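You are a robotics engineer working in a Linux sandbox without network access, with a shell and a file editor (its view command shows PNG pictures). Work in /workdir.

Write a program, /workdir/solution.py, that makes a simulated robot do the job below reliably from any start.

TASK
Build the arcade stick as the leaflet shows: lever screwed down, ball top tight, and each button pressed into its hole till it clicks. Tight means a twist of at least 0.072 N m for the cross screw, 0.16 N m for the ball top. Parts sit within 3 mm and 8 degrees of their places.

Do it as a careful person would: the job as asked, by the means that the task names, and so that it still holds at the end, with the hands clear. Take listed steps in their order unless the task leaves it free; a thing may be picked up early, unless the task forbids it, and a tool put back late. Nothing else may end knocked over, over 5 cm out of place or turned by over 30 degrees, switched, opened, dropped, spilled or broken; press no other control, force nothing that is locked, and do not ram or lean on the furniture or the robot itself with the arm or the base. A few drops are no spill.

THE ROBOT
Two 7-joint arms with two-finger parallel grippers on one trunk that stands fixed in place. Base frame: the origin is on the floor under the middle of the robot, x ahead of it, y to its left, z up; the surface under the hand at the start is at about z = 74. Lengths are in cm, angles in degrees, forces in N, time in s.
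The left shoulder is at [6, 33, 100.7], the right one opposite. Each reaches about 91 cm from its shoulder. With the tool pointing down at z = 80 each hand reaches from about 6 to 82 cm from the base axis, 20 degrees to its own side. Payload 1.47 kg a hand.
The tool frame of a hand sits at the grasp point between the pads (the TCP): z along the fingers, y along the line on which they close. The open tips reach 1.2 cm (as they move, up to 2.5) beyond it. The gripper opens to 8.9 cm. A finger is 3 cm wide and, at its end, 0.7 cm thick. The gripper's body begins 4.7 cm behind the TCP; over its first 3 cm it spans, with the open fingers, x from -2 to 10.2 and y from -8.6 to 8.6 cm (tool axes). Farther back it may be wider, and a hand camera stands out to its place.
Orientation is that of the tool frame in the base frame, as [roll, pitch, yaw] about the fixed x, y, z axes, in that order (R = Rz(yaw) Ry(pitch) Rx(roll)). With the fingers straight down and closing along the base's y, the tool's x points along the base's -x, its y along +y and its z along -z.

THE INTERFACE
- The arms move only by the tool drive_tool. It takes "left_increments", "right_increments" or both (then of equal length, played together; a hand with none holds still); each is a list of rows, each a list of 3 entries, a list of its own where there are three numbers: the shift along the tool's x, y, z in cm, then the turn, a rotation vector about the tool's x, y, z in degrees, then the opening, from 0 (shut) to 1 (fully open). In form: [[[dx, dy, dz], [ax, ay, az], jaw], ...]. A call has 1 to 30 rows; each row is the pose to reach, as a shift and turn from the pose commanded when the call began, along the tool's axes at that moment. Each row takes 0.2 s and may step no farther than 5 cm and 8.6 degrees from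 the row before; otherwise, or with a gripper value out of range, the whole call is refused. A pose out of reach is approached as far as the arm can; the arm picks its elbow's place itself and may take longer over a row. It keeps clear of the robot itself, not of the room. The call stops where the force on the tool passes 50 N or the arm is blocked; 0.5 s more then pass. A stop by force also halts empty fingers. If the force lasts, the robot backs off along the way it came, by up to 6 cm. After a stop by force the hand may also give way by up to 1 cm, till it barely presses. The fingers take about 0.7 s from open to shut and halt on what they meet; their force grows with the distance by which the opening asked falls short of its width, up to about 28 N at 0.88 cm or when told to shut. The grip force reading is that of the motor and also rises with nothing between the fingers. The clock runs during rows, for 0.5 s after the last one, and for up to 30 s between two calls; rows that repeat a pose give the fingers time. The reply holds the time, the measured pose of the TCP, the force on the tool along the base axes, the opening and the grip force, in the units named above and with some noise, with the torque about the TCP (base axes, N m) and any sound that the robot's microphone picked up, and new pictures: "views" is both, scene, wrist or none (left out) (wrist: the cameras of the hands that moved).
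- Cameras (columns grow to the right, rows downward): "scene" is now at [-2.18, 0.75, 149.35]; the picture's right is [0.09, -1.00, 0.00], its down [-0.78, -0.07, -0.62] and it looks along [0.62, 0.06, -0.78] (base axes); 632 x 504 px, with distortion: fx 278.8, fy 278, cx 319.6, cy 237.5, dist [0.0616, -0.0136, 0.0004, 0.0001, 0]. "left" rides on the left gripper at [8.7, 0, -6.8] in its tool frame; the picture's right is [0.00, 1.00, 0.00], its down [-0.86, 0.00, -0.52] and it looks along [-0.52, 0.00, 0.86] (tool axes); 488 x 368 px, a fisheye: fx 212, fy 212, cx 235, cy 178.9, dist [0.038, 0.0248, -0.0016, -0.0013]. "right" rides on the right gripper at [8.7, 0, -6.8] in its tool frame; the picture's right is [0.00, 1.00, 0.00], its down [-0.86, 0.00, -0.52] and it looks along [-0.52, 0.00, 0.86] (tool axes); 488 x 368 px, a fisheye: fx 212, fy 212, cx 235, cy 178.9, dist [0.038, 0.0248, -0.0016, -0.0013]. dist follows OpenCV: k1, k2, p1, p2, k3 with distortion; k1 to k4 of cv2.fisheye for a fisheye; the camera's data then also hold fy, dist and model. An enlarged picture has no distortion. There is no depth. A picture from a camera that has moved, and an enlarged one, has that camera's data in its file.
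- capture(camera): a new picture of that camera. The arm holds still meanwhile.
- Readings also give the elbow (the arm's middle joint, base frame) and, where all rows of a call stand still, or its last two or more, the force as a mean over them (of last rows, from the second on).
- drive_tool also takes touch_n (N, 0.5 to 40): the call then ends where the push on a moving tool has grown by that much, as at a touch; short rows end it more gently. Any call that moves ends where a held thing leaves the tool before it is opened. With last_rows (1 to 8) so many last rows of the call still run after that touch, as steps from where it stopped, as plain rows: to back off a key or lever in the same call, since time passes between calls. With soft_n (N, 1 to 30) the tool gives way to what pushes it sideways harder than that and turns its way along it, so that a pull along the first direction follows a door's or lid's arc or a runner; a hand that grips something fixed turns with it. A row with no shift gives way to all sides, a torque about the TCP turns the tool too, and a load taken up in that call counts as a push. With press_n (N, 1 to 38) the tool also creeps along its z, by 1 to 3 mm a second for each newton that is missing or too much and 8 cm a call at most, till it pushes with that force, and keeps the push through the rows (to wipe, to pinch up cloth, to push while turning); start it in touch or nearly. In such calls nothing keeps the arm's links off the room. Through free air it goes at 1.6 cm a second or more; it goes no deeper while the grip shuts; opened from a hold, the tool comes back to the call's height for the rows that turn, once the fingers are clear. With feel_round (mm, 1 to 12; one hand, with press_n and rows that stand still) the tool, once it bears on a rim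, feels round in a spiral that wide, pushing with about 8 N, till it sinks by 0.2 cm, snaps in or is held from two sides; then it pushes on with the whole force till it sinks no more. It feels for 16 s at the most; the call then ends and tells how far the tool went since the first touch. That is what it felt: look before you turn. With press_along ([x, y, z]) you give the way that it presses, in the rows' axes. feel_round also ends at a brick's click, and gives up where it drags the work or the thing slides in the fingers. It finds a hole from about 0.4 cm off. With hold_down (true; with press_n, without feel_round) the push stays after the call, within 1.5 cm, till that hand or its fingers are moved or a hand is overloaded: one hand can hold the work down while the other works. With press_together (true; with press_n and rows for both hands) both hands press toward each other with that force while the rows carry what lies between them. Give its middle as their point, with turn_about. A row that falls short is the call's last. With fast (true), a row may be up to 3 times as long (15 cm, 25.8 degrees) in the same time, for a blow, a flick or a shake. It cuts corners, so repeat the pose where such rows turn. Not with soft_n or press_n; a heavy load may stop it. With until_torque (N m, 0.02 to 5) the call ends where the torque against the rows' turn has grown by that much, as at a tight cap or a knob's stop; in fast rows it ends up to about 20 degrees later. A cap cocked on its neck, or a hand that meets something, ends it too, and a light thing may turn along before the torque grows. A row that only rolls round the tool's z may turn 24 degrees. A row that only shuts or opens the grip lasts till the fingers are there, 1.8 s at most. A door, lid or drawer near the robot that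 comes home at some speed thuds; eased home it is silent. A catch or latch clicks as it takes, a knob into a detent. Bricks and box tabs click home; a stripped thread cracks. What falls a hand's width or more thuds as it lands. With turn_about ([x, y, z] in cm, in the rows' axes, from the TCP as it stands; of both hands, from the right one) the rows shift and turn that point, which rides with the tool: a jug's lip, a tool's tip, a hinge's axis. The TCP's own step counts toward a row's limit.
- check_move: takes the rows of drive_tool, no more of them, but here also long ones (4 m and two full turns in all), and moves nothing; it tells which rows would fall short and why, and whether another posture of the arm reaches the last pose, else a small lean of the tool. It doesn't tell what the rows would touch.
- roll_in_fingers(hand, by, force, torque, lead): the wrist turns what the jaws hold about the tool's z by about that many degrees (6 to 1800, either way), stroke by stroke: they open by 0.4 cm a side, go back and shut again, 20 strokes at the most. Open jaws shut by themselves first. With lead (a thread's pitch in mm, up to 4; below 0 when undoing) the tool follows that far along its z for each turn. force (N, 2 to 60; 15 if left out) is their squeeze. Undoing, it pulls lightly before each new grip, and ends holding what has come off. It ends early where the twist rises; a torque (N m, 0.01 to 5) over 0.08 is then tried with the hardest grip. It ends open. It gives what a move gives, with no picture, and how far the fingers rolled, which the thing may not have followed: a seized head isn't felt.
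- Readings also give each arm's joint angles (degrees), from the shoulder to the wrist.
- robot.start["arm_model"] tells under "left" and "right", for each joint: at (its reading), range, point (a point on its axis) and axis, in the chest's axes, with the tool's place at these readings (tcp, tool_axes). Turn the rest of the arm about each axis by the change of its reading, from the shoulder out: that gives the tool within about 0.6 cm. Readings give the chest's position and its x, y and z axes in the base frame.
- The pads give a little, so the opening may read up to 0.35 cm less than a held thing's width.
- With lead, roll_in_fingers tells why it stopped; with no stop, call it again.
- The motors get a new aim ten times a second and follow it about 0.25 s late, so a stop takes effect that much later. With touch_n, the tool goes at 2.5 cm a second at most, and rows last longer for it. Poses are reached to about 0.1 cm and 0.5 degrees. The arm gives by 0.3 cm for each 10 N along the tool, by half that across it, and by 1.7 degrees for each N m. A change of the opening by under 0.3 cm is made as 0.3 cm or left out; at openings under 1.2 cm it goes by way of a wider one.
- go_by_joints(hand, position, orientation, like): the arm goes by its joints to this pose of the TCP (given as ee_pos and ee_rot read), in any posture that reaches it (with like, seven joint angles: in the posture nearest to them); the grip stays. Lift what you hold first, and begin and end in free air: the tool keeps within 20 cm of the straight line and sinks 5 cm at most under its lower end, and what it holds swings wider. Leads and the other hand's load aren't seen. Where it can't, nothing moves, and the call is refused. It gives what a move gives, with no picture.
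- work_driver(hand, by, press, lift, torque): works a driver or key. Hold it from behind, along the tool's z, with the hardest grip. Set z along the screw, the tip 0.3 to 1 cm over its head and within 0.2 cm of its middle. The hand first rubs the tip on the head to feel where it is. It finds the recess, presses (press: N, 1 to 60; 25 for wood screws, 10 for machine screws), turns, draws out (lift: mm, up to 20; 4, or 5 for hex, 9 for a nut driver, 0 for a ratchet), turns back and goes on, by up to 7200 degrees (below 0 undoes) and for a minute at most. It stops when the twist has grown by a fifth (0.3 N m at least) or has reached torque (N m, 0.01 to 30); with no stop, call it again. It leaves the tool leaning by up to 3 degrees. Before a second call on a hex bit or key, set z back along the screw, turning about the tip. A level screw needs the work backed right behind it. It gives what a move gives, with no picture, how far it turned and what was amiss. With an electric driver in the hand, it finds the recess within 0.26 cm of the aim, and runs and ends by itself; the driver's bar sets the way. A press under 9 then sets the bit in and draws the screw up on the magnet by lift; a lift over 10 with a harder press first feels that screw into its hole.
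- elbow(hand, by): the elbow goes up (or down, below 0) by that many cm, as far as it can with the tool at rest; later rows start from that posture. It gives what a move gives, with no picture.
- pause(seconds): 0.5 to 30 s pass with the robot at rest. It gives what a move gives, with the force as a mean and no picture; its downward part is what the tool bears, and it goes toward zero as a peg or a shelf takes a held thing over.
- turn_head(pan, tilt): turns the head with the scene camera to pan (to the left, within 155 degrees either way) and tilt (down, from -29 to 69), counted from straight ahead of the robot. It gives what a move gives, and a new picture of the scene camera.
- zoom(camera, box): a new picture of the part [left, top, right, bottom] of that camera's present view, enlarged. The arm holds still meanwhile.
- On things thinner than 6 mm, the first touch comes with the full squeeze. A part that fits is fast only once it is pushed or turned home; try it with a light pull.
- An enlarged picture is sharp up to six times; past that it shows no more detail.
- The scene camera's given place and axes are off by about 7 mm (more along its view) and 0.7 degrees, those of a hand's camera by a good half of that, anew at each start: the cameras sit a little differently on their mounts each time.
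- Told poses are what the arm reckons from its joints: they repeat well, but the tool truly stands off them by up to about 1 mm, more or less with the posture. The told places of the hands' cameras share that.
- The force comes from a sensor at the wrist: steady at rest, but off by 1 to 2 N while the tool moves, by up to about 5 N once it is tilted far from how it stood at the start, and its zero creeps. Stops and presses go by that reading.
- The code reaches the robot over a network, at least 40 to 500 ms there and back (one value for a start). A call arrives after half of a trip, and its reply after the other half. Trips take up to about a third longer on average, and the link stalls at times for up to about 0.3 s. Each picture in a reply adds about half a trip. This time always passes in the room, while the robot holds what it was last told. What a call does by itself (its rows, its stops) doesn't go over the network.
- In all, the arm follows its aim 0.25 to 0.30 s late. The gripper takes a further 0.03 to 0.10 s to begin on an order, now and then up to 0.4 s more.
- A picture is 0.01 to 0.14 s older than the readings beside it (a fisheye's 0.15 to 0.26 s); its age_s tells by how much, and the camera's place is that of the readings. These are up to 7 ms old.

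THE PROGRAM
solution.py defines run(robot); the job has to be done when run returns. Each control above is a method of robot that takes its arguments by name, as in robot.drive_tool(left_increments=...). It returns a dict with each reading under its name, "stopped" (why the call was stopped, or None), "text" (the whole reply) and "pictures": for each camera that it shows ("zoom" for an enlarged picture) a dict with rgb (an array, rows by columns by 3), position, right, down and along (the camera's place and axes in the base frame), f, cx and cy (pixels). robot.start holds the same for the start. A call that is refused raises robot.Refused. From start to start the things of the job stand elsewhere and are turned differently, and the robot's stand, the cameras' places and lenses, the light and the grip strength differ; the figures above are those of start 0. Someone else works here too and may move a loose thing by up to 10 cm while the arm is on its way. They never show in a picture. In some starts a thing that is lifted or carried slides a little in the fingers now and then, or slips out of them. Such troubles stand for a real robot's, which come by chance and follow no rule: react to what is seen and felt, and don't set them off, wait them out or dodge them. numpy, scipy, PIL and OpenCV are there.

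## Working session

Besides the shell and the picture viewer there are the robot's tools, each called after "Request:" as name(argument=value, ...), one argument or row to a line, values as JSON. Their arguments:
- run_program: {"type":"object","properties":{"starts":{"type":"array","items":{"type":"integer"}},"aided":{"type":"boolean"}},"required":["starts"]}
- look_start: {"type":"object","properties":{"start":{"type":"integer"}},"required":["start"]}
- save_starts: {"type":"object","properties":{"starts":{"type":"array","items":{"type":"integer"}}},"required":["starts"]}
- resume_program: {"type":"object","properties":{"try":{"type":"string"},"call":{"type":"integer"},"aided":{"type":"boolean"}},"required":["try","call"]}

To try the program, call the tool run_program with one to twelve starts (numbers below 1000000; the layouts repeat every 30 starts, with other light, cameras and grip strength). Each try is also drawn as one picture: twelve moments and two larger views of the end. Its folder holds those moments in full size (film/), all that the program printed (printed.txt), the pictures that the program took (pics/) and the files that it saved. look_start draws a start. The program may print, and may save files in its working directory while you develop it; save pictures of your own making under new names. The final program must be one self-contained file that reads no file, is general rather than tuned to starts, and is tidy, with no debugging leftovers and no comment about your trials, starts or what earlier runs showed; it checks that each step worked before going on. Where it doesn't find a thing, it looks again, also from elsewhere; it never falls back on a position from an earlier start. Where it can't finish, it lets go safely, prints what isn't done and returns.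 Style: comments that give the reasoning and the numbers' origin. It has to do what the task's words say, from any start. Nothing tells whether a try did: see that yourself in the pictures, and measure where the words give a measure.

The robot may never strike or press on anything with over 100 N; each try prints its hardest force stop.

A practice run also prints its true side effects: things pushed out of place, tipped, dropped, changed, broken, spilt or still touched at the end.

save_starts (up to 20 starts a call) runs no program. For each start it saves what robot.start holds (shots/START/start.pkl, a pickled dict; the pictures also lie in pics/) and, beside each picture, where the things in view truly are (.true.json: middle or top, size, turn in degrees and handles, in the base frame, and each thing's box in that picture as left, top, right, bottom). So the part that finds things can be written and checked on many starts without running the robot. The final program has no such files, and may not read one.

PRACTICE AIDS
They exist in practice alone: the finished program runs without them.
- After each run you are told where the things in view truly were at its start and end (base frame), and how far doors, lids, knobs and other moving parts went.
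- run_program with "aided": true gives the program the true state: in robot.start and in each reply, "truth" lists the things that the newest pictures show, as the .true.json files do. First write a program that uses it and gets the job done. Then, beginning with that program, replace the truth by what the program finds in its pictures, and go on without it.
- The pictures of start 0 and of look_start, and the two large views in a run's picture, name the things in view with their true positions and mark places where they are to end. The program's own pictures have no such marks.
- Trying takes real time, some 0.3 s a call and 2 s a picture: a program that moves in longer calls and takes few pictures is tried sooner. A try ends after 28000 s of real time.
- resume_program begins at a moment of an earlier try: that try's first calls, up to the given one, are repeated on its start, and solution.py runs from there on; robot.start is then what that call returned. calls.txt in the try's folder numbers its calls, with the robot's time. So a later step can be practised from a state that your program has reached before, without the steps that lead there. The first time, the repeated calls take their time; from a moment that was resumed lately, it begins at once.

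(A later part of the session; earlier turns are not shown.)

Request:
run_program(
  starts=[235,236,238,240,241,242,243,244,245,246,247,248],
  aided=false,
)

```text
start 235: the program ran to its end; ended at 1454 s after 992 calls; force stops 0; side effects: none; picture: runs/050_start235/film.png
truly, at the start (base frame, cm): arcade stick case middle [50.8, 5.0, 76.6], turned -158.0 degrees; joystick lever middle [59.6, 33.3, 77.7], turned -45.0 degrees; dust washer middle [75.1, 34.7, 76.9], turned -70.0 degrees; ball top middle [68.9, 48.7, 75.7], turned 104.0 degrees; pink push button middle [31.6, -12.9, 75.6], turned -44.0 degrees; white push button middle [77.0, -7.6, 75.6], turned 14.0 degrees; green push button middle [55.8, -25.1, 75.6], turned 16.0 degrees; blue push button middle [68.0, -17.6, 75.6], turned 2.0 degrees; red push button middle [55.8, -15.1, 75.6], turned -129.0 degrees; grey push button middle [64.3, -26.7, 75.6], turned -109.0 degrees; orange push button middle [71.3, -5.5, 75.6], turned 6.0 degrees; yellow push button middle [85.7, -19.4, 75.6], turned -166.0 degrees; electric cross screwdriver middle [44.9, 29.7, 89.9], turned -67.0 degrees; way bar (green end pushed in: it drives in; red: o middle [44.5, 29.5, 84.8], slid to 0.5 (shut -0.5, open 0.5); electric cross screwdriver shaft middle [45.0, 29.7, 79.5], turned to -0.0 degrees (shut 0.0, open 360.0); tool block middle [45.0, 29.7, 77.5], turned -67.0 degrees
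truly, at the end (base frame, cm): arcade stick case middle [50.8, 5.0, 76.6], turned -158.0 degrees; joystick lever middle [58.4, 8.0, 79.9], turned -158.0 degrees; dust washer middle [75.1, 34.7, 76.9], turned -70.0 degrees; cross screw middle [58.2, 19.3, 74.3], turned -178.0 degrees; cross screw middle [59.7, 4.8, 79.5], turned -5.0 degrees; ball top middle [68.9, 48.7, 75.7], turned 104.0 degrees; pink push button middle [31.6, -12.9, 75.6], turned -44.0 degrees; white push button middle [77.0, -7.6, 75.6], turned 14.0 degrees; green push button middle [55.8, -25.1, 75.6], turned 16.0 degrees; blue push button middle [68.0, -17.6, 75.6], turned 2.0 degrees; red push button middle [55.8, -15.1, 75.6], turned -129.0 degrees; grey push button middle [64.3, -26.7, 75.6], turned -109.0 degrees; orange push button middle [71.3, -5.5, 75.6], turned 6.0 degrees; yellow push button middle [85.7, -19.4, 75.6], turned -166.0 degrees; electric cross screwdriver middle [44.9, 29.7, 89.9], turned -67.0 degrees; way bar (green end pushed in: it drives in; red: o middle [44.5, 29.5, 84.8], slid to 0.5 (shut -0.5, open 0.5)
truly, parts that move: way bar (green end pushed in: it drives in; red: o slides from -5 (shut) to 5 (open) mm: 5 at the start, 5 to 5 on the way, 5 at the end; electric cross screwdriver shaft turns from 0 (shut) to 360 (open) degrees: -0 at the start, -0 to -0 on the way, -0 at the end
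Setback: the first screw cannot be carried to its place.
Setback: the second screw has slipped out of the fingers.
Setback: the second screw cannot be taken so that it reaches its place.
Setback: the second screw cannot be taken so that it reaches its place.
Setback: the second screw cannot be taken so that it reaches its place.
Setback: the second screw cannot be taken so that it reaches its place.
Setback: the second screw cannot be taken so that it reaches its place.
Not done: set the second screw in; drive the first screw; drive the second screw; put the driver back; put the washer on; screw the ball top on; set the white button in; press the white button home; set the grey button in; press the grey button home; set the red button in; press the red button home; set the yellow button in; press the yellow button home; set the green button in; press the green button home; set the blue button in; press the blue button home; set the orange button in; press the orange button home; set the pink button in; press the pink button home.

start 236: the program ran to its end; ended at 1296 s after 708 calls; force stops 0; side effects: none; picture: runs/050_start236/film.png
truly, at the start (base frame, cm): arcade stick case middle [51.0, 11.4, 76.6], turned 160.0 degrees; joystick lever middle [55.6, 29.8, 77.7], turned -95.0 degrees; dust washer middle [74.6, 36.0, 76.9], turned -107.0 degrees; ball top middle [78.2, 44.6, 75.7], turned 110.0 degrees; pink push button middle [68.1, -23.6, 75.6], turned -170.0 degrees; white push button middle [68.9, -18.3, 75.6], turned 115.0 degrees; green push button middle [44.5, -16.4, 75.6], turned 157.0 degrees; blue push button middle [73.9, 10.6, 75.6], turned 62.0 degrees; red push button middle [79.2, -29.5, 75.6], turned 59.0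 degrees; grey push button middle [56.3, -8.0, 75.6], turned 28.0 degrees; orange push button middle [56.8, -35.5, 75.6], turned 157.0 degrees; yellow push button middle [72.5, -11.7, 75.6], turned 9.0 degrees; electric cross screwdriver middle [53.2, 39.7, 89.9], turned -96.0 degrees; way bar (green end pushed in: it drives in; red: o middle [52.8, 39.7, 84.8], slid to 0.5 (shut -0.5, open 0.5); electric cross screwdriver shaft middle [53.3, 39.7, 79.5], turned to -0.0 degrees (shut 0.0, open 360.0)
truly, at the end (base frame, cm): arcade stick case middle [51.0, 11.4, 76.6], turned 160.0 degrees; joystick lever middle [58.7, 8.7, 79.9], turned 160.0 degrees; dust washer middle [58.7, 8.7, 80.0], turned 176.0 degrees; ball top middle [58.7, 8.7, 84.3], turned -34.0 degrees; pink push button middle [42.9, 17.3, 78.4], turned -73.0 degrees; white push button middle [46.1, 6.4, 78.4], turned 110.0 degrees; green push button middle [41.1, 13.3, 78.4], turned -167.0 degrees; blue push button middle [51.3, 15.6, 78.4], turned 106.0 degrees; red push button middle [49.2, 11.7, 78.4], turned 104.0 degrees; grey push button middle [41.8, 7.9, 78.4], turned 2.0 degrees; orange push button middle [46.9, 15.9, 78.4], turned 179.0 degrees; yellow push button middle [45.0, 11.9, 78.4], turned 1.0 degrees; electric cross screwdriver middle [53.5, 39.7, 89.9], turned -96.0 degrees; way bar (green end pushed in: it drives in; red: o middle [52.9, 39.7, 84.9], slid to 0.5 (shut -0.5, open 0.5); electric cross screwdriver shaft middle [53.3, 39.7, 79.5], turned to -4666.3 degrees (shut 0.0, open 360.0); tool block middle [53.3, 39.7, 77.5], turned -96.0 degrees
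truly, parts that move: way bar (green end pushed in: it drives in; red: o slides from -5 (shut) to 5 (open) mm: 5 at the start, 5 to 5 on the way, 5 at the end; electric cross screwdriver shaft turns from 0 (shut) to 360 (open) degrees: -0 at the start, -4666.3 to -0 on the way, -4666.3 at the end
The arcade stick is built.

start 238: the program ran to its end; ended at 1348 s after 794 calls; force stops 0; side effects: none; picture: runs/050_start238/film.png
truly, at the start (base frame, cm): arcade stick case middle [68.3, -1.2, 76.6], turned 6.0 degrees; joystick lever middle [70.3, 14.6, 77.7], turned 108.0 degrees; dust washer middle [80.0, 20.9, 76.9], turned -90.0 degrees; ball top middle [59.1, 15.5, 75.7], turned -173.0 degrees; pink push button middle [68.9, -25.6, 75.6], turned -103.0 degrees; white push button middle [76.4, -52.8, 75.6], turned 135.0 degrees; green push button middle [54.1, -29.5, 75.6], turned 160.0 degrees; blue push button middle [62.4, -53.2, 75.6], turned -4.0 degrees; red push button middle [62.0, -25.9, 75.6], turned -6.0 degrees; grey push button middle [84.4, -41.0, 75.6], turned 161.0 degrees; orange push button middle [74.4, -33.5, 75.6], turned 15.0 degrees; yellow push button middle [60.1, -19.6, 75.6], turned -143.0 degrees; electric cross screwdriver middle [63.8, 27.4, 89.9], turned -88.0 degrees; way bar (green end pushed in: it drives in; red: o middle [63.3, 27.4, 84.8], slid to 0.5 (shut -0.5, open 0.5); electric cross screwdriver shaft middle [63.9, 27.4, 79.5], turned to -0.0 degrees (shut 0.0, open 360.0)
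truly, at the end (base frame, cm): arcade stick case middle [58.2, -6.1, 76.6], turned 4.0 degrees; joystick lever middle [50.1, -6.6, 79.9], turned 4.0 degrees; dust washer middle [50.0, -6.6, 80.0], turned -175.0 degrees; ball top middle [50.1, -6.6, 84.3], turned -167.0 degrees; pink push button middle [68.0, -8.2, 78.4], turned -141.0 degrees; white push button middle [60.7, 0.5, 78.4], turned 172.0 degrees; green push button middle [68.0, -3.8, 78.4], turned 179.0 degrees; blue push button middle [59.7, -10.0, 78.4], turned 88.0 degrees; red push button middle [60.0, -5.6, 78.4], turned 26.0 degrees; grey push button middle [65.2, 0.8, 78.4], turned -164.0 degrees; orange push button middle [63.8, -8.5, 78.4], turned 34.0 degrees; yellow push button middle [63.9, -4.1, 78.4], turned -64.0 degrees; electric cross screwdriver middle [63.8, 27.3, 89.9], turned -88.0 degrees
truly, parts that move: way bar (green end pushed in: it drives in; red: o slides from -5 (shut) to 5 (open) mm: 5 at the start, 5 to 5 on the way, 5 at the end; electric cross screwdriver shaft turns from 0 (shut) to 360 (open) degrees: -0 at the start, -4682.8 to -0 on the way, -4682.8 at the end
Setback: the white is not where it was.
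The arcade stick is built.

start 240: the program ran to its end; ended at 1271 s after 709 calls; force stops 0; side effects: none; picture: runs/050_start240/film.png
truly, at the start (base frame, cm): arcade stick case middle [61.6, 5.7, 76.6], turned -86.0 degrees; joystick lever middle [62.6, 28.3, 77.7], turned 163.0 degrees; dust washer middle [72.0, 35.7, 76.9], turned -77.0 degrees; ball top middle [64.5, 48.1, 75.7], turned 39.0 degrees; pink push button middle [58.5, -22.4, 75.6], turned -158.0 degrees; white push button middle [49.9, -30.6, 75.6], turned 36.0 degrees; green push button middle [44.4, -28.3, 75.6], turned -104.0 degrees; blue push button middle [65.8, -30.8, 75.6], turned 95.0 degrees; red push button middle [59.2, -15.6, 75.6], turned -159.0 degrees; grey push button middle [47.9, 3.4, 75.6], turned -169.0 degrees; orange push button middle [42.8, 8.7, 75.6], turned 72.0 degrees; yellow push button middle [71.3, -28.5, 75.6], turned 162.0 degrees; electric cross screwdriver middle [51.3, 38.6, 89.9], turned -76.0 degrees; way bar (green end pushed in: it drives in; red: o middle [50.8, 38.5, 84.8], slid to 0.5 (shut -0.5, open 0.5); electric cross screwdriver shaft middle [51.4, 38.6, 79.5], turned to -0.0 degrees (shut 0.0, open 360.0); tool block middle [51.4, 38.6, 77.5], turned -76.0 degrees
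truly, at the end (base frame, cm): arcade stick case middle [59.6, 4.8, 76.6], turned -83.0 degrees; joystick lever middle [58.6, 12.9, 79.9], turned 97.0 degrees; dust washer middle [58.6, 12.9, 80.0], turned -85.0 degrees; cross screw middle [62.0, 13.3, 79.0], turned 57.0 degrees; ball top middle [58.6, 12.9, 84.3], turned 7.0 degrees; pink push button middle [58.0, -5.0, 78.4], turned -146.0 degrees; white push button middle [66.3, 2.7, 78.4], turned 72.0 degrees; green push button middle [62.4, -4.9, 78.4], turned -20.0 degrees; blue push button middle [55.7, 3.1, 78.4], turned 111.0 degrees; red push button middle [60.2, 3.1, 78.4], turned -134.0 degrees; grey push button middle [66.9, -1.8, 78.4], turned 172.0 degrees; orange push button middle [57.5, -0.9, 78.4], turned 74.0 degrees; yellow push button middle [61.9, -0.7, 78.4], turned 125.0 degrees; electric cross screwdriver middle [51.5, 38.7, 89.9], turned -76.0 degrees; way bar (green end pushed in: it drives in; red: o middle [50.9, 38.6, 84.9], slid to 0.5 (shut -0.5, open 0.5); electric cross screwdriver shaft middle [51.3, 38.7, 79.5], turned to -4666.9 degrees (shut 0.0, open 360.0)
truly, parts that move: way bar (green end pushed in: it drives in; red: o slides from -5 (shut) to 5 (open) mm: 5 at the start, 5 to 5 on the way, 5 at the end; electric cross screwdriver shaft turns from 0 (shut) to 360 (open) degrees: -0 at the start, -4666.9 to -0 on the way, -4666.9 at the end
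The arcade stick is built.

start 241: the program ran to its end; ended at 1054 s after 636 calls; force stops 0; side effects: none; picture: runs/050_start241/film.png
truly, at the start (base frame, cm): arcade stick case middle [48.1, 11.7, 76.6], turned -100.0 degrees; joystick lever middle [69.7, 12.2, 77.7], turned 155.0 degrees; dust washer middle [77.9, 33.6, 76.9], turned -77.0 degrees; ball top middle [75.6, 46.8, 75.7], turned -118.0 degrees; pink push button middle [70.0, 0.9, 75.6], turned 74.0 degrees; white push button middle [79.2, -12.1, 75.6], turned -159.0 degrees; green push button middle [58.8, -30.3, 75.6], turned 168.0 degrees; blue push button middle [61.9, -14.4, 75.6], turned 21.0 degrees; red push button middle [49.6, -23.2, 75.6], turned 162.0 degrees; grey push button middle [73.4, -4.5, 75.6], turned 170.0 degrees; orange push button middle [78.6, 13.1, 75.6], turned -114.0 degrees; yellow push button middle [69.3, -19.6, 75.6], turned 121.0 degrees; electric cross screwdriver middle [46.0, 41.4, 89.9], turned -122.0 degrees; way bar (green end pushed in: it drives in; red: o middle [45.6, 41.7, 84.8], slid to 0.5 (shut -0.5, open 0.5); electric cross screwdriver shaft middle [46.1, 41.4, 79.5], turned to -0.0 degrees (shut 0.0, open 360.0); tool block middle [46.1, 41.4, 77.5], turned -122.0 degrees
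truly, at the end (base frame, cm): arcade stick case middle [48.0, 11.8, 76.6], turned -100.0 degrees; joystick lever middle [49.5, 19.8, 79.9], turned 80.0 degrees; dust washer middle [49.5, 19.8, 80.0], turned -72.0 degrees; ball top middle [49.5, 19.8, 84.3], turned -137.0 degrees; pink push button middle [43.7, 2.8, 78.4], turned 80.0 degrees; white push button middle [53.8, 7.7, 78.4], turned -136.0 degrees; green push button middle [47.9, 1.6, 78.4], turned -124.0 degrees; blue push button middle [43.9, 11.3, 78.4], turned 13.0 degrees; red push button middle [48.1, 9.9, 78.4], turned -165.0 degrees; grey push button middle [53.1, 3.3, 78.4], turned -142.0 degrees; orange push button middle [44.4, 6.9, 78.4], turned -139.0 degrees; yellow push button middle [48.6, 5.8, 78.4], turned -160.0 degrees; electric cross screwdriver middle [46.2, 41.1, 89.9], turned -123.0 degrees; way bar (green end pushed in: it drives in; red: o middle [45.7, 41.5, 84.9], slid to 0.5 (shut -0.5, open 0.5); electric cross screwdriver shaft middle [46.0, 41.3, 79.5], turned to -4699.1 degrees (shut 0.0, open 360.0); tool block middle [46.0, 41.4, 77.5], turned -122.0 degrees
truly, parts that move: way bar (green end pushed in: it drives in; red: o slides from -5 (shut) to 5 (open) mm: 5 at the start, 5 to 5 on the way, 5 at the end; electric cross screwdriver shaft turns from 0 (shut) to 360 (open) degrees: -0 at the start, -4699.1 to -0 on the way, -4699.1 at the end
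The arcade stick is built.

start 242: the program ran to its end; ended at 1296 s after 727 calls; force stops 0; side effects: none; picture: runs/050_start242/film.png
truly, at the start (base frame, cm): arcade stick case middle [62.3, 7.8, 76.6], turned -89.0 degrees; joystick lever middle [38.1, 21.0, 77.7], turned 82.0 degrees; dust washer middle [60.7, 35.5, 76.9], turned -92.0 degrees; ball top middle [73.8, 49.9, 75.7], turned 94.0 degrees; pink push button middle [75.8, 9.8, 75.6], turned -180.0 degrees; white push button middle [74.4, -27.1, 75.6], turned 127.0 degrees; green push button middle [40.6, -9.7, 75.6], turned 108.0 degrees; blue push button middle [53.5, -17.5, 75.6], turned 113.0 degrees; red push button middle [46.3, 10.1, 75.6], turned 86.0 degrees; grey push button middle [56.0, -31.5, 75.6], turned 68.0 degrees; orange push button middle [65.3, -16.0, 75.6], turned 163.0 degrees; yellow push button middle [56.6, -24.6, 75.6], turned 90.0 degrees; electric cross screwdriver middle [48.9, 42.9, 89.9], turned -75.0 degrees; way bar (green end pushed in: it drives in; red: o middle [48.4, 42.8, 84.8], slid to 0.5 (shut -0.5, open 0.5); electric cross screwdriver shaft middle [49.0, 42.9, 79.5], turned to -0.0 degrees (shut 0.0, open 360.0); tool block middle [49.0, 42.9, 77.5], turned -75.0 degrees
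truly, at the end (base frame, cm): arcade stick case middle [60.0, 8.8, 76.6], turned -87.0 degrees; joystick lever middle [59.7, 16.9, 79.9], turned 93.0 degrees; dust washer middle [59.7, 16.9, 80.0], turned -177.0 degrees; ball top middle [59.7, 16.9, 84.3], turned 72.0 degrees; pink push button middle [57.7, -1.0, 78.4], turned 164.0 degrees; white push button middle [66.6, 6.0, 78.4], turned 160.0 degrees; green push button middle [62.1, -1.2, 78.4], turned 97.0 degrees; blue push button middle [56.1, 7.4, 78.4], turned 101.0 degrees; red push button middle [60.5, 7.0, 78.4], turned 89.0 degrees; grey push button middle [66.8, 1.5, 78.4], turned 153.0 degrees; orange push button middle [57.5, 3.2, 78.4], turned -178.0 degrees; yellow push button middle [61.9, 3.0, 78.4], turned -179.0 degrees; electric cross screwdriver middle [49.1, 43.0, 89.9], turned -76.0 degrees; way bar (green end pushed in: it drives in; red: o middle [48.5, 42.8, 84.9], slid to 0.5 (shut -0.5, open 0.5); electric cross screwdriver shaft middle [48.9, 42.9, 79.5], turned to -4582.3 degrees (shut 0.0, open 360.0); tool block middle [48.9, 42.9, 77.5], turned -75.0 degrees
truly, parts that move: way bar (green end pushed in: it drives in; red: o slides from -5 (shut) to 5 (open) mm: 5 at the start, 5 to 5 on the way, 5 at the end; electric cross screwdriver shaft turns from 0 (shut) to 360 (open) degrees: -0 at the start, -4582.3 to -0 on the way, -4582.3 at the end
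The arcade stick is built.

start 243: the program ran to its end; ended at 1107 s after 667 calls; force stops 0; side effects: none; picture: runs/050_start243/film.png
truly, at the start (base frame, cm): arcade stick case middle [62.5, 3.0, 76.6], turned -90.0 degrees; joystick lever middle [46.5, 16.1, 77.7], turned -92.0 degrees; dust washer middle [65.8, 35.1, 76.9], turned -88.0 degrees; ball top middle [52.7, 23.0, 75.7], turned 91.0 degrees; pink push button middle [51.8, -16.7, 75.6], turned -2.0 degrees; white push button middle [75.8, -24.9, 75.6], turned 92.0 degrees; green push button middle [41.2, -12.2, 75.6], turned 25.0 degrees; blue push button middle [76.6, 11.4, 75.6], turned -56.0 degrees; red push button middle [75.4, 1.1, 75.6], turned 11.0 degrees; grey push button middle [61.4, -39.7, 75.6], turned -126.0 degrees; orange push button middle [67.6, -24.2, 75.6], turned 106.0 degrees; yellow push button middle [55.4, -32.7, 75.6], turned -44.0 degrees; electric cross screwdriver middle [55.0, 32.9, 89.9], turned -120.0 degrees; way bar (green end pushed in: it drives in; red: o middle [54.6, 33.1, 84.8], slid to 0.5 (shut -0.5, open 0.5); electric cross screwdriver shaft middle [55.1, 32.9, 79.5], turned to -0.0 degrees (shut 0.0, open 360.0); tool block middle [55.1, 32.8, 77.5], turned -120.0 degrees
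truly, at the end (base frame, cm): arcade stick case middle [59.5, 3.1, 76.6], turned -86.0 degrees; joystick lever middle [58.9, 11.2, 79.9], turned -86.0 degrees; dust washer middle [59.0, 11.2, 80.0], turned -84.0 degrees; ball top middle [58.9, 11.2, 84.3], turned 174.0 degrees; pink push button middle [57.4, -6.7, 78.4], turned 48.0 degrees; white push button middle [66.1, 0.6, 78.4], turned 125.0 degrees; green push button middle [61.8, -6.8, 78.4], turned 71.0 degrees; blue push button middle [55.6, 1.6, 78.4], turned -70.0 degrees; red push button middle [60.0, 1.3, 78.4], turned 19.0 degrees; grey push button middle [66.4, -3.9, 78.4], turned -39.0 degrees; orange push button middle [57.1, -2.5, 78.4], turned 134.0 degrees; yellow push button middle [61.5, -2.6, 78.4], turned -86.0 degrees; electric cross screwdriver middle [55.2, 32.6, 89.9], turned -120.0 degrees; way bar (green end pushed in: it drives in; red: o middle [54.7, 33.0, 84.9], slid to 0.5 (shut -0.5, open 0.5); electric cross screwdriver shaft middle [55.1, 32.8, 79.5], turned to -4594.4 degrees (shut 0.0, open 360.0); tool block middle [55.1, 32.9, 77.5], turned -120.0 degrees
truly, parts that move: way bar (green end pushed in: it drives in; red: o slides from -5 (shut) to 5 (open) mm: 5 at the start, 5 to 5 on the way, 5 at the end; electric cross screwdriver shaft turns from 0 (shut) to 360 (open) degrees: -0 at the start, -4594.4 to -0 on the way, -4594.4 at the end
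The arcade stick is built.

start 244: the program ran to its end; ended at 1704 s after 931 calls; force stops 0; side effects: none; picture: runs/050_start244/film.png
truly, at the start (base frame, cm): arcade stick case middle [53.5, -11.8, 76.6], turned 176.0 degrees; joystick lever middle [59.8, 14.3, 77.7], turned -138.0 degrees; dust washer middle [69.8, 23.0, 76.9], turned -97.0 degrees; ball top middle [73.1, 6.6, 75.7], turned 98.0 degrees; pink push button middle [47.9, 4.0, 75.6], turned -97.0 degrees; white push button middle [65.5, -36.5, 75.6], turned 170.0 degrees; green push button middle [61.8, -45.5, 75.6], turned 60.0 degrees; blue push button middle [37.2, -27.8, 75.6], turned -56.0 degrees; red push button middle [62.5, -26.8, 75.6], turned -169.0 degrees; grey push button middle [74.2, -31.0, 75.6], turned -10.0 degrees; orange push button middle [75.2, -20.1, 75.6], turned 40.0 degrees; yellow push button middle [46.4, -29.8, 75.6], turned -108.0 degrees; electric cross screwdriver middle [46.1, 20.0, 89.9], turned -63.0 degrees; way bar (green end pushed in: it drives in; red: o middle [45.7, 19.8, 84.8], slid to 0.5 (shut -0.5, open 0.5); electric cross screwdriver shaft middle [46.2, 20.0, 79.5], turned to -0.0 degrees (shut 0.0, open 360.0); tool block middle [46.2, 20.1, 77.5], turned -63.0 degrees
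truly, at the end (base frame, cm): arcade stick case middle [46.0, -4.6, 76.6], turned 175.0 degrees; joystick lever middle [54.1, -5.4, 79.9], turned 175.0 degrees; dust washer middle [54.1, -5.4, 80.0], turned -83.0 degrees; cross screw middle [53.8, -8.8, 79.0], turned 41.0 degrees; ball top middle [54.1, -5.4, 84.3], turned 51.0 degrees; pink push button middle [36.7, -1.0, 78.4], turned -133.0 degrees; white push button middle [42.5, -10.7, 78.4], turned -164.0 degrees; green push button middle [35.9, -5.3, 78.4], turned 85.0 degrees; blue push button middle [45.2, -0.5, 78.4], turned -29.0 degrees; red push button middle [44.2, -4.8, 78.4], turned -131.0 degrees; grey push button middle [38.0, -10.3, 78.4], turned 1.0 degrees; orange push button middle [40.9, -1.4, 78.4], turned 32.0 degrees; yellow push button middle [40.1, -5.7, 78.4], turned -83.0 degrees; electric cross screwdriver middle [46.2, 20.2, 89.9], turned -63.0 degrees; way bar (green end pushed in: it drives in; red: o middle [45.7, 19.9, 84.9], slid to 0.5 (shut -0.5, open 0.5); electric cross screwdriver shaft middle [46.1, 20.0, 79.5], turned to -4638.7 degrees (shut 0.0, open 360.0)
truly, parts that move: way bar (green end pushed in: it drives in; red: o slides from -5 (shut) to 5 (open) mm: 5 at the start, 5 to 5 on the way, 5 at the end; electric cross screwdriver shaft turns from 0 (shut) to 360 (open) degrees: -0 at the start, -4638.7 to -0 on the way, -4638.7 at the end
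Setback: the second screw cannot be carried to its place.
The arcade stick is built.

start 245: the program ran to its end; ended at 1330 s after 809 calls; force stops 0; side effects: none; picture: runs/050_start245/film.png
truly, at the start (base frame, cm): arcade stick case middle [59.4, -6.0, 76.6], turned -151.0 degrees; joystick lever middle [56.5, 14.2, 77.7], turned 73.0 degrees; dust washer middle [68.0, 21.6, 76.9], turned -88.0 degrees; ball top middle [77.8, 23.8, 75.7], turned -177.0 degrees; pink push button middle [67.5, -25.1, 75.6], turned 39.0 degrees; white push button middle [59.2, -52.4, 75.6], turned 49.0 degrees; green push button middle [46.2, -36.6, 75.6], turned 58.0 degrees; blue push button middle [88.9, -34.8, 75.6], turned 129.0 degrees; red push button middle [60.6, -36.2, 75.6], turned -14.0 degrees; grey push button middle [81.1, -35.9, 75.6], turned -39.0 degrees; orange push button middle [57.8, -29.2, 75.6], turned -70.0 degrees; yellow push button middle [72.3, -33.3, 75.6], turned -12.0 degrees; electric cross screwdriver middle [56.8, 28.6, 89.9], turned -116.0 degrees; way bar (green end pushed in: it drives in; red: o middle [56.4, 28.8, 84.8], slid to 0.5 (shut -0.5, open 0.5); electric cross screwdriver shaft middle [56.8, 28.6, 79.5], turned to -0.0 degrees (shut 0.0, open 360.0); tool block middle [56.9, 28.5, 77.5], turned -116.0 degrees
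truly, at the end (base frame, cm): arcade stick case middle [49.7, -4.7, 76.6], turned -147.0 degrees; joystick lever middle [56.6, -0.3, 79.9], turned 34.0 degrees; dust washer middle [56.6, -0.4, 80.0], turned -104.0 degrees; cross screw middle [58.4, -3.2, 79.0], turned 4.0 degrees; ball top middle [56.6, -0.3, 84.3], turned 95.0 degrees; pink push button middle [40.2, -7.7, 78.4], turned 77.0 degrees; white push button middle [50.8, -11.7, 78.4], turned 81.0 degrees; green push button middle [42.3, -11.5, 78.4], turned 111.0 degrees; blue push button middle [46.5, -2.0, 78.4], turned -124.0 degrees; red push button middle [48.5, -6.0, 78.4], turned 23.0 degrees; grey push button middle [47.0, -14.2, 78.4], turned -20.0 degrees; orange push button middle [43.7, -5.3, 78.4], turned 9.0 degrees; yellow push button middle [45.8, -9.2, 78.4], turned 44.0 degrees; electric cross screwdriver middle [56.6, 28.6, 89.9], turned -115.0 degrees; way bar (green end pushed in: it drives in; red: o middle [56.2, 28.9, 84.8], slid to 0.5 (shut -0.5, open 0.5); electric cross screwdriver shaft middle [56.7, 28.6, 79.5], turned to -4673.2 degrees (shut 0.0, open 360.0)
truly, parts that move: way bar (green end pushed in: it drives in; red: o slides from -5 (shut) to 5 (open) mm: 5 at the start, 5 to 5 on the way, 5 at the end; electric cross screwdriver shaft turns from 0 (shut) to 360 (open) degrees: -0 at the start, -4673.2 to -0 on the way, -4673.2 at the end
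Setback: the lever is not where it was.
The arcade stick is built.

start 246: the program ran to its end; ended at 1537 s after 913 calls; force stops 0; side effects: none; picture: runs/050_start246/film.png
truly, at the start (base frame, cm): arcade stick case middle [52.2, -1.6, 76.6], turned 90.0 degrees; joystick lever middle [59.8, 28.4, 77.7], turned -103.0 degrees; dust washer middle [72.3, 20.3, 76.9], turned -83.0 degrees; ball top middle [69.1, -1.3, 75.7], turned -24.0 degrees; pink push button middle [54.7, -43.0, 75.6], turned -35.0 degrees; white push button middle [58.5, -37.3, 75.6], turned -105.0 degrees; green push button middle [64.0, -42.4, 75.6], turned -180.0 degrees; blue push button middle [76.3, -34.4, 75.6], turned -23.0 degrees; red push button middle [67.8, -20.8, 75.6], turned -70.0 degrees; grey push button middle [37.4, -45.1, 75.6], turned 67.0 degrees; orange push button middle [73.0, -14.2, 75.6], turned -130.0 degrees; yellow push button middle [39.5, -23.8, 75.6], turned -66.0 degrees; electric cross screwdriver middle [46.9, 25.2, 89.9], turned -108.0 degrees; way bar (green end pushed in: it drives in; red: o middle [46.5, 25.4, 84.8], slid to 0.5 (shut -0.5, open 0.5); electric cross screwdriver shaft middle [47.0, 25.2, 79.5], turned to -0.0 degrees (shut 0.0, open 360.0); tool block middle [47.0, 25.2, 77.5], turned -108.0 degrees
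truly, at the end (base frame, cm): arcade stick case middle [51.1, -0.8, 76.6], turned 86.0 degrees; joystick lever middle [50.5, -8.9, 79.9], turned -94.0 degrees; dust washer middle [50.5, -8.9, 80.0], turned -100.0 degrees; ball top middle [50.5, -8.9, 84.3], turned -23.0 degrees; pink push button middle [54.5, 8.6, 78.4], turned 21.0 degrees; white push button middle [44.9, 2.6, 78.4], turned -49.0 degrees; green push button middle [50.1, 9.3, 78.4], turned -109.0 degrees; blue push button middle [55.2, 0.1, 78.4], turned 13.0 degrees; red push button middle [50.8, 1.0, 78.4], turned -41.0 degrees; grey push button middle [45.2, 7.1, 78.4], turned 146.0 degrees; orange push button middle [54.2, 4.4, 78.4], turned -105.0 degrees; yellow push button middle [49.9, 5.1, 78.4], turned -11.0 degrees; electric cross screwdriver middle [47.1, 25.2, 89.9], turned -108.0 degrees; way bar (green end pushed in: it drives in; red: o middle [46.5, 25.3, 84.9], slid to 0.5 (shut -0.5, open 0.5); electric cross screwdriver shaft middle [46.9, 25.2, 79.5], turned to -4672.8 degrees (shut 0.0, open 360.0); tool block middle [46.9, 25.2, 77.5], turned -108.0 degrees
truly, parts that move: way bar (green end pushed in: it drives in; red: o slides from -5 (shut) to 5 (open) mm: 5 at the start, 5 to 5 on the way, 5 at the end; electric cross screwdriver shaft turns from 0 (shut) to 360 (open) degrees: -0 at the start, -4672.8 to -0 on the way, -4672.8 at the end
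Setback: the lever is not where it was.
The arcade stick is built.

start 247: the program ran to its end; ended at 1451 s after 786 calls; force stops 0; side effects: none; picture: runs/050_start247/film.png
truly, at the start (base frame, cm): arcade stick case middle [59.9, -8.0, 76.6], turned -91.0 degrees; joystick lever middle [43.0, 11.3, 77.7], turned 30.0 degrees; dust washer middle [71.3, 21.7, 76.9], turned -93.0 degrees; ball top middle [78.3, 25.1, 75.7], turned 144.0 degrees; pink push button middle [44.3, -5.8, 75.6], turned -46.0 degrees; white push button middle [41.2, -28.4, 75.6], turned 172.0 degrees; green push button middle [56.1, -29.8, 75.6], turned -57.0 degrees; blue push button middle [73.8, -28.6, 75.6], turned -62.0 degrees; red push button middle [35.9, -21.2, 75.6], turned 143.0 degrees; grey push button middle [41.3, -39.9, 75.6], turned 122.0 degrees; orange push button middle [44.2, -19.1, 75.6], turned -152.0 degrees; yellow push button middle [62.1, -40.5, 75.6], turned -101.0 degrees; electric cross screwdriver middle [55.8, 29.1, 89.9], turned -77.0 degrees; way bar (green end pushed in: it drives in; red: o middle [55.3, 29.0, 84.8], slid to 0.5 (shut -0.5, open 0.5); electric cross screwdriver shaft middle [55.9, 29.2, 79.5], turned to -0.0 degrees (shut 0.0, open 360.0); tool block middle [55.9, 29.2, 77.5], turned -77.0 degrees
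truly, at the end (base frame, cm): arcade stick case middle [55.0, -10.3, 76.6], turned -85.0 degrees; joystick lever middle [54.5, -2.2, 79.9], turned 94.0 degrees; dust washer middle [54.5, -2.2, 80.0], turned -104.0 degrees; cross screw middle [57.9, -2.0, 79.0], turned 7.0 degrees; ball top middle [54.5, -2.2, 84.3], turned 86.0 degrees; pink push button middle [53.0, -20.1, 78.4], turned -54.0 degrees; white push button middle [61.7, -12.8, 78.4], turned -170.0 degrees; green push button middle [57.4, -20.2, 78.4], turned -112.0 degrees; blue push button middle [51.1, -11.8, 78.4], turned -57.0 degrees; red push button middle [55.6, -12.1, 78.4], turned 148.0 degrees; grey push button middle [62.0, -17.3, 78.4], turned -154.0 degrees; orange push button middle [52.7, -15.9, 78.4], turned -165.0 degrees; yellow push button middle [57.1, -16.0, 78.4], turned -126.0 degrees; electric cross screwdriver middle [56.1, 29.1, 89.9], turned -76.0 degrees; way bar (green end pushed in: it drives in; red: o middle [55.5, 29.0, 84.9], slid to 0.5 (shut -0.5, open 0.5); electric cross screwdriver shaft middle [55.8, 29.2, 79.5], turned to -4668.8 degrees (shut 0.0, open 360.0)
truly, parts that move: way bar (green end pushed in: it drives in; red: o slides from -5 (shut) to 5 (open) mm: 5 at the start, 5 to 5 on the way, 5 at the end; electric cross screwdriver shaft turns from 0 (shut) to 360 (open) degrees: -0 at the start, -4668.8 to -0 on the way, -4668.8 at the end
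The arcade stick is built.

start 248: the program ran to its end; ended at 1207 s after 694 calls; force stops 0; side effects: none; picture: runs/050_start248/film.png
truly, at the start (base frame, cm): arcade stick case middle [55.7, -9.4, 76.6], turned -175.0 degrees; joystick lever middle [50.6, 9.4, 77.7], turned -136.0 degrees; dust washer middle [70.3, 17.7, 76.9], turned -97.0 degrees; ball top middle [74.5, 29.3, 75.7], turned 150.0 degrees; pink push button middle [60.8, -32.0, 75.6], turned 64.0 degrees; white push button middle [54.3, -24.4, 75.6], turned -42.0 degrees; green push button middle [54.8, -37.1, 75.6], turned 21.0 degrees; blue push button middle [71.2, -30.0, 75.6], turned 122.0 degrees; red push button middle [58.7, -57.8, 75.6], turned -174.0 degrees; grey push button middle [55.5, -51.7, 75.6], turned 37.0 degrees; orange push button middle [72.8, -43.1, 75.6], turned 161.0 degrees; yellow push button middle [66.7, -23.2, 75.6], turned -83.0 degrees; electric cross screwdriver middle [55.0, 23.4, 89.9], turned -71.0 degrees; way bar (green end pushed in: it drives in; red: o middle [54.6, 23.3, 84.8], slid to 0.5 (shut -0.5, open 0.5); electric cross screwdriver shaft middle [55.1, 23.4, 79.5], turned to -0.0 degrees (shut 0.0, open 360.0); tool block middle [55.1, 23.5, 77.5], turned -71.0 degrees
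truly, at the end (base frame, cm): arcade stick case middle [48.4, -3.2, 76.6], turned -175.0 degrees; joystick lever middle [56.4, -2.6, 79.9], turned -175.0 degrees; dust washer middle [56.4, -2.6, 80.0], turned -93.0 degrees; cross screw middle [56.8, -6.0, 79.0], turned 49.0 degrees; cross screw middle [56.2, 0.8, 79.0], turned 49.0 degrees; ball top middle [56.4, -2.6, 84.3], turned 117.0 degrees; pink push button middle [38.6, -1.3, 78.4], turned 102.0 degrees; white push button middle [46.0, -9.9, 78.4], turned -23.0 degrees; green push button middle [38.6, -5.7, 78.4], turned 47.0 degrees; blue push button middle [46.8, 0.7, 78.4], turned 143.0 degrees; red push button middle [46.6, -3.8, 78.4], turned -101.0 degrees; grey push button middle [41.5, -10.3, 78.4], turned 69.0 degrees; orange push button middle [42.8, -0.9, 78.4], turned -139.0 degrees; yellow push button middle [42.7, -5.3, 78.4], turned -65.0 degrees; electric cross screwdriver middle [55.3, 23.7, 89.9], turned -71.0 degrees; way bar (green end pushed in: it drives in; red: o middle [54.7, 23.5, 84.9], slid to 0.5 (shut -0.5, open 0.5)
truly, parts that move: way bar (green end pushed in: it drives in; red: o slides from -5 (shut) to 5 (open) mm: 5 at the start, 5 to 5 on the way, 5 at the end; electric cross screwdriver shaft turns from 0 (shut) to 360 (open) degrees: -0 at the start, -4703.6 to -0 on the way, -4703.6 at the end
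The arcade stick is built.
```

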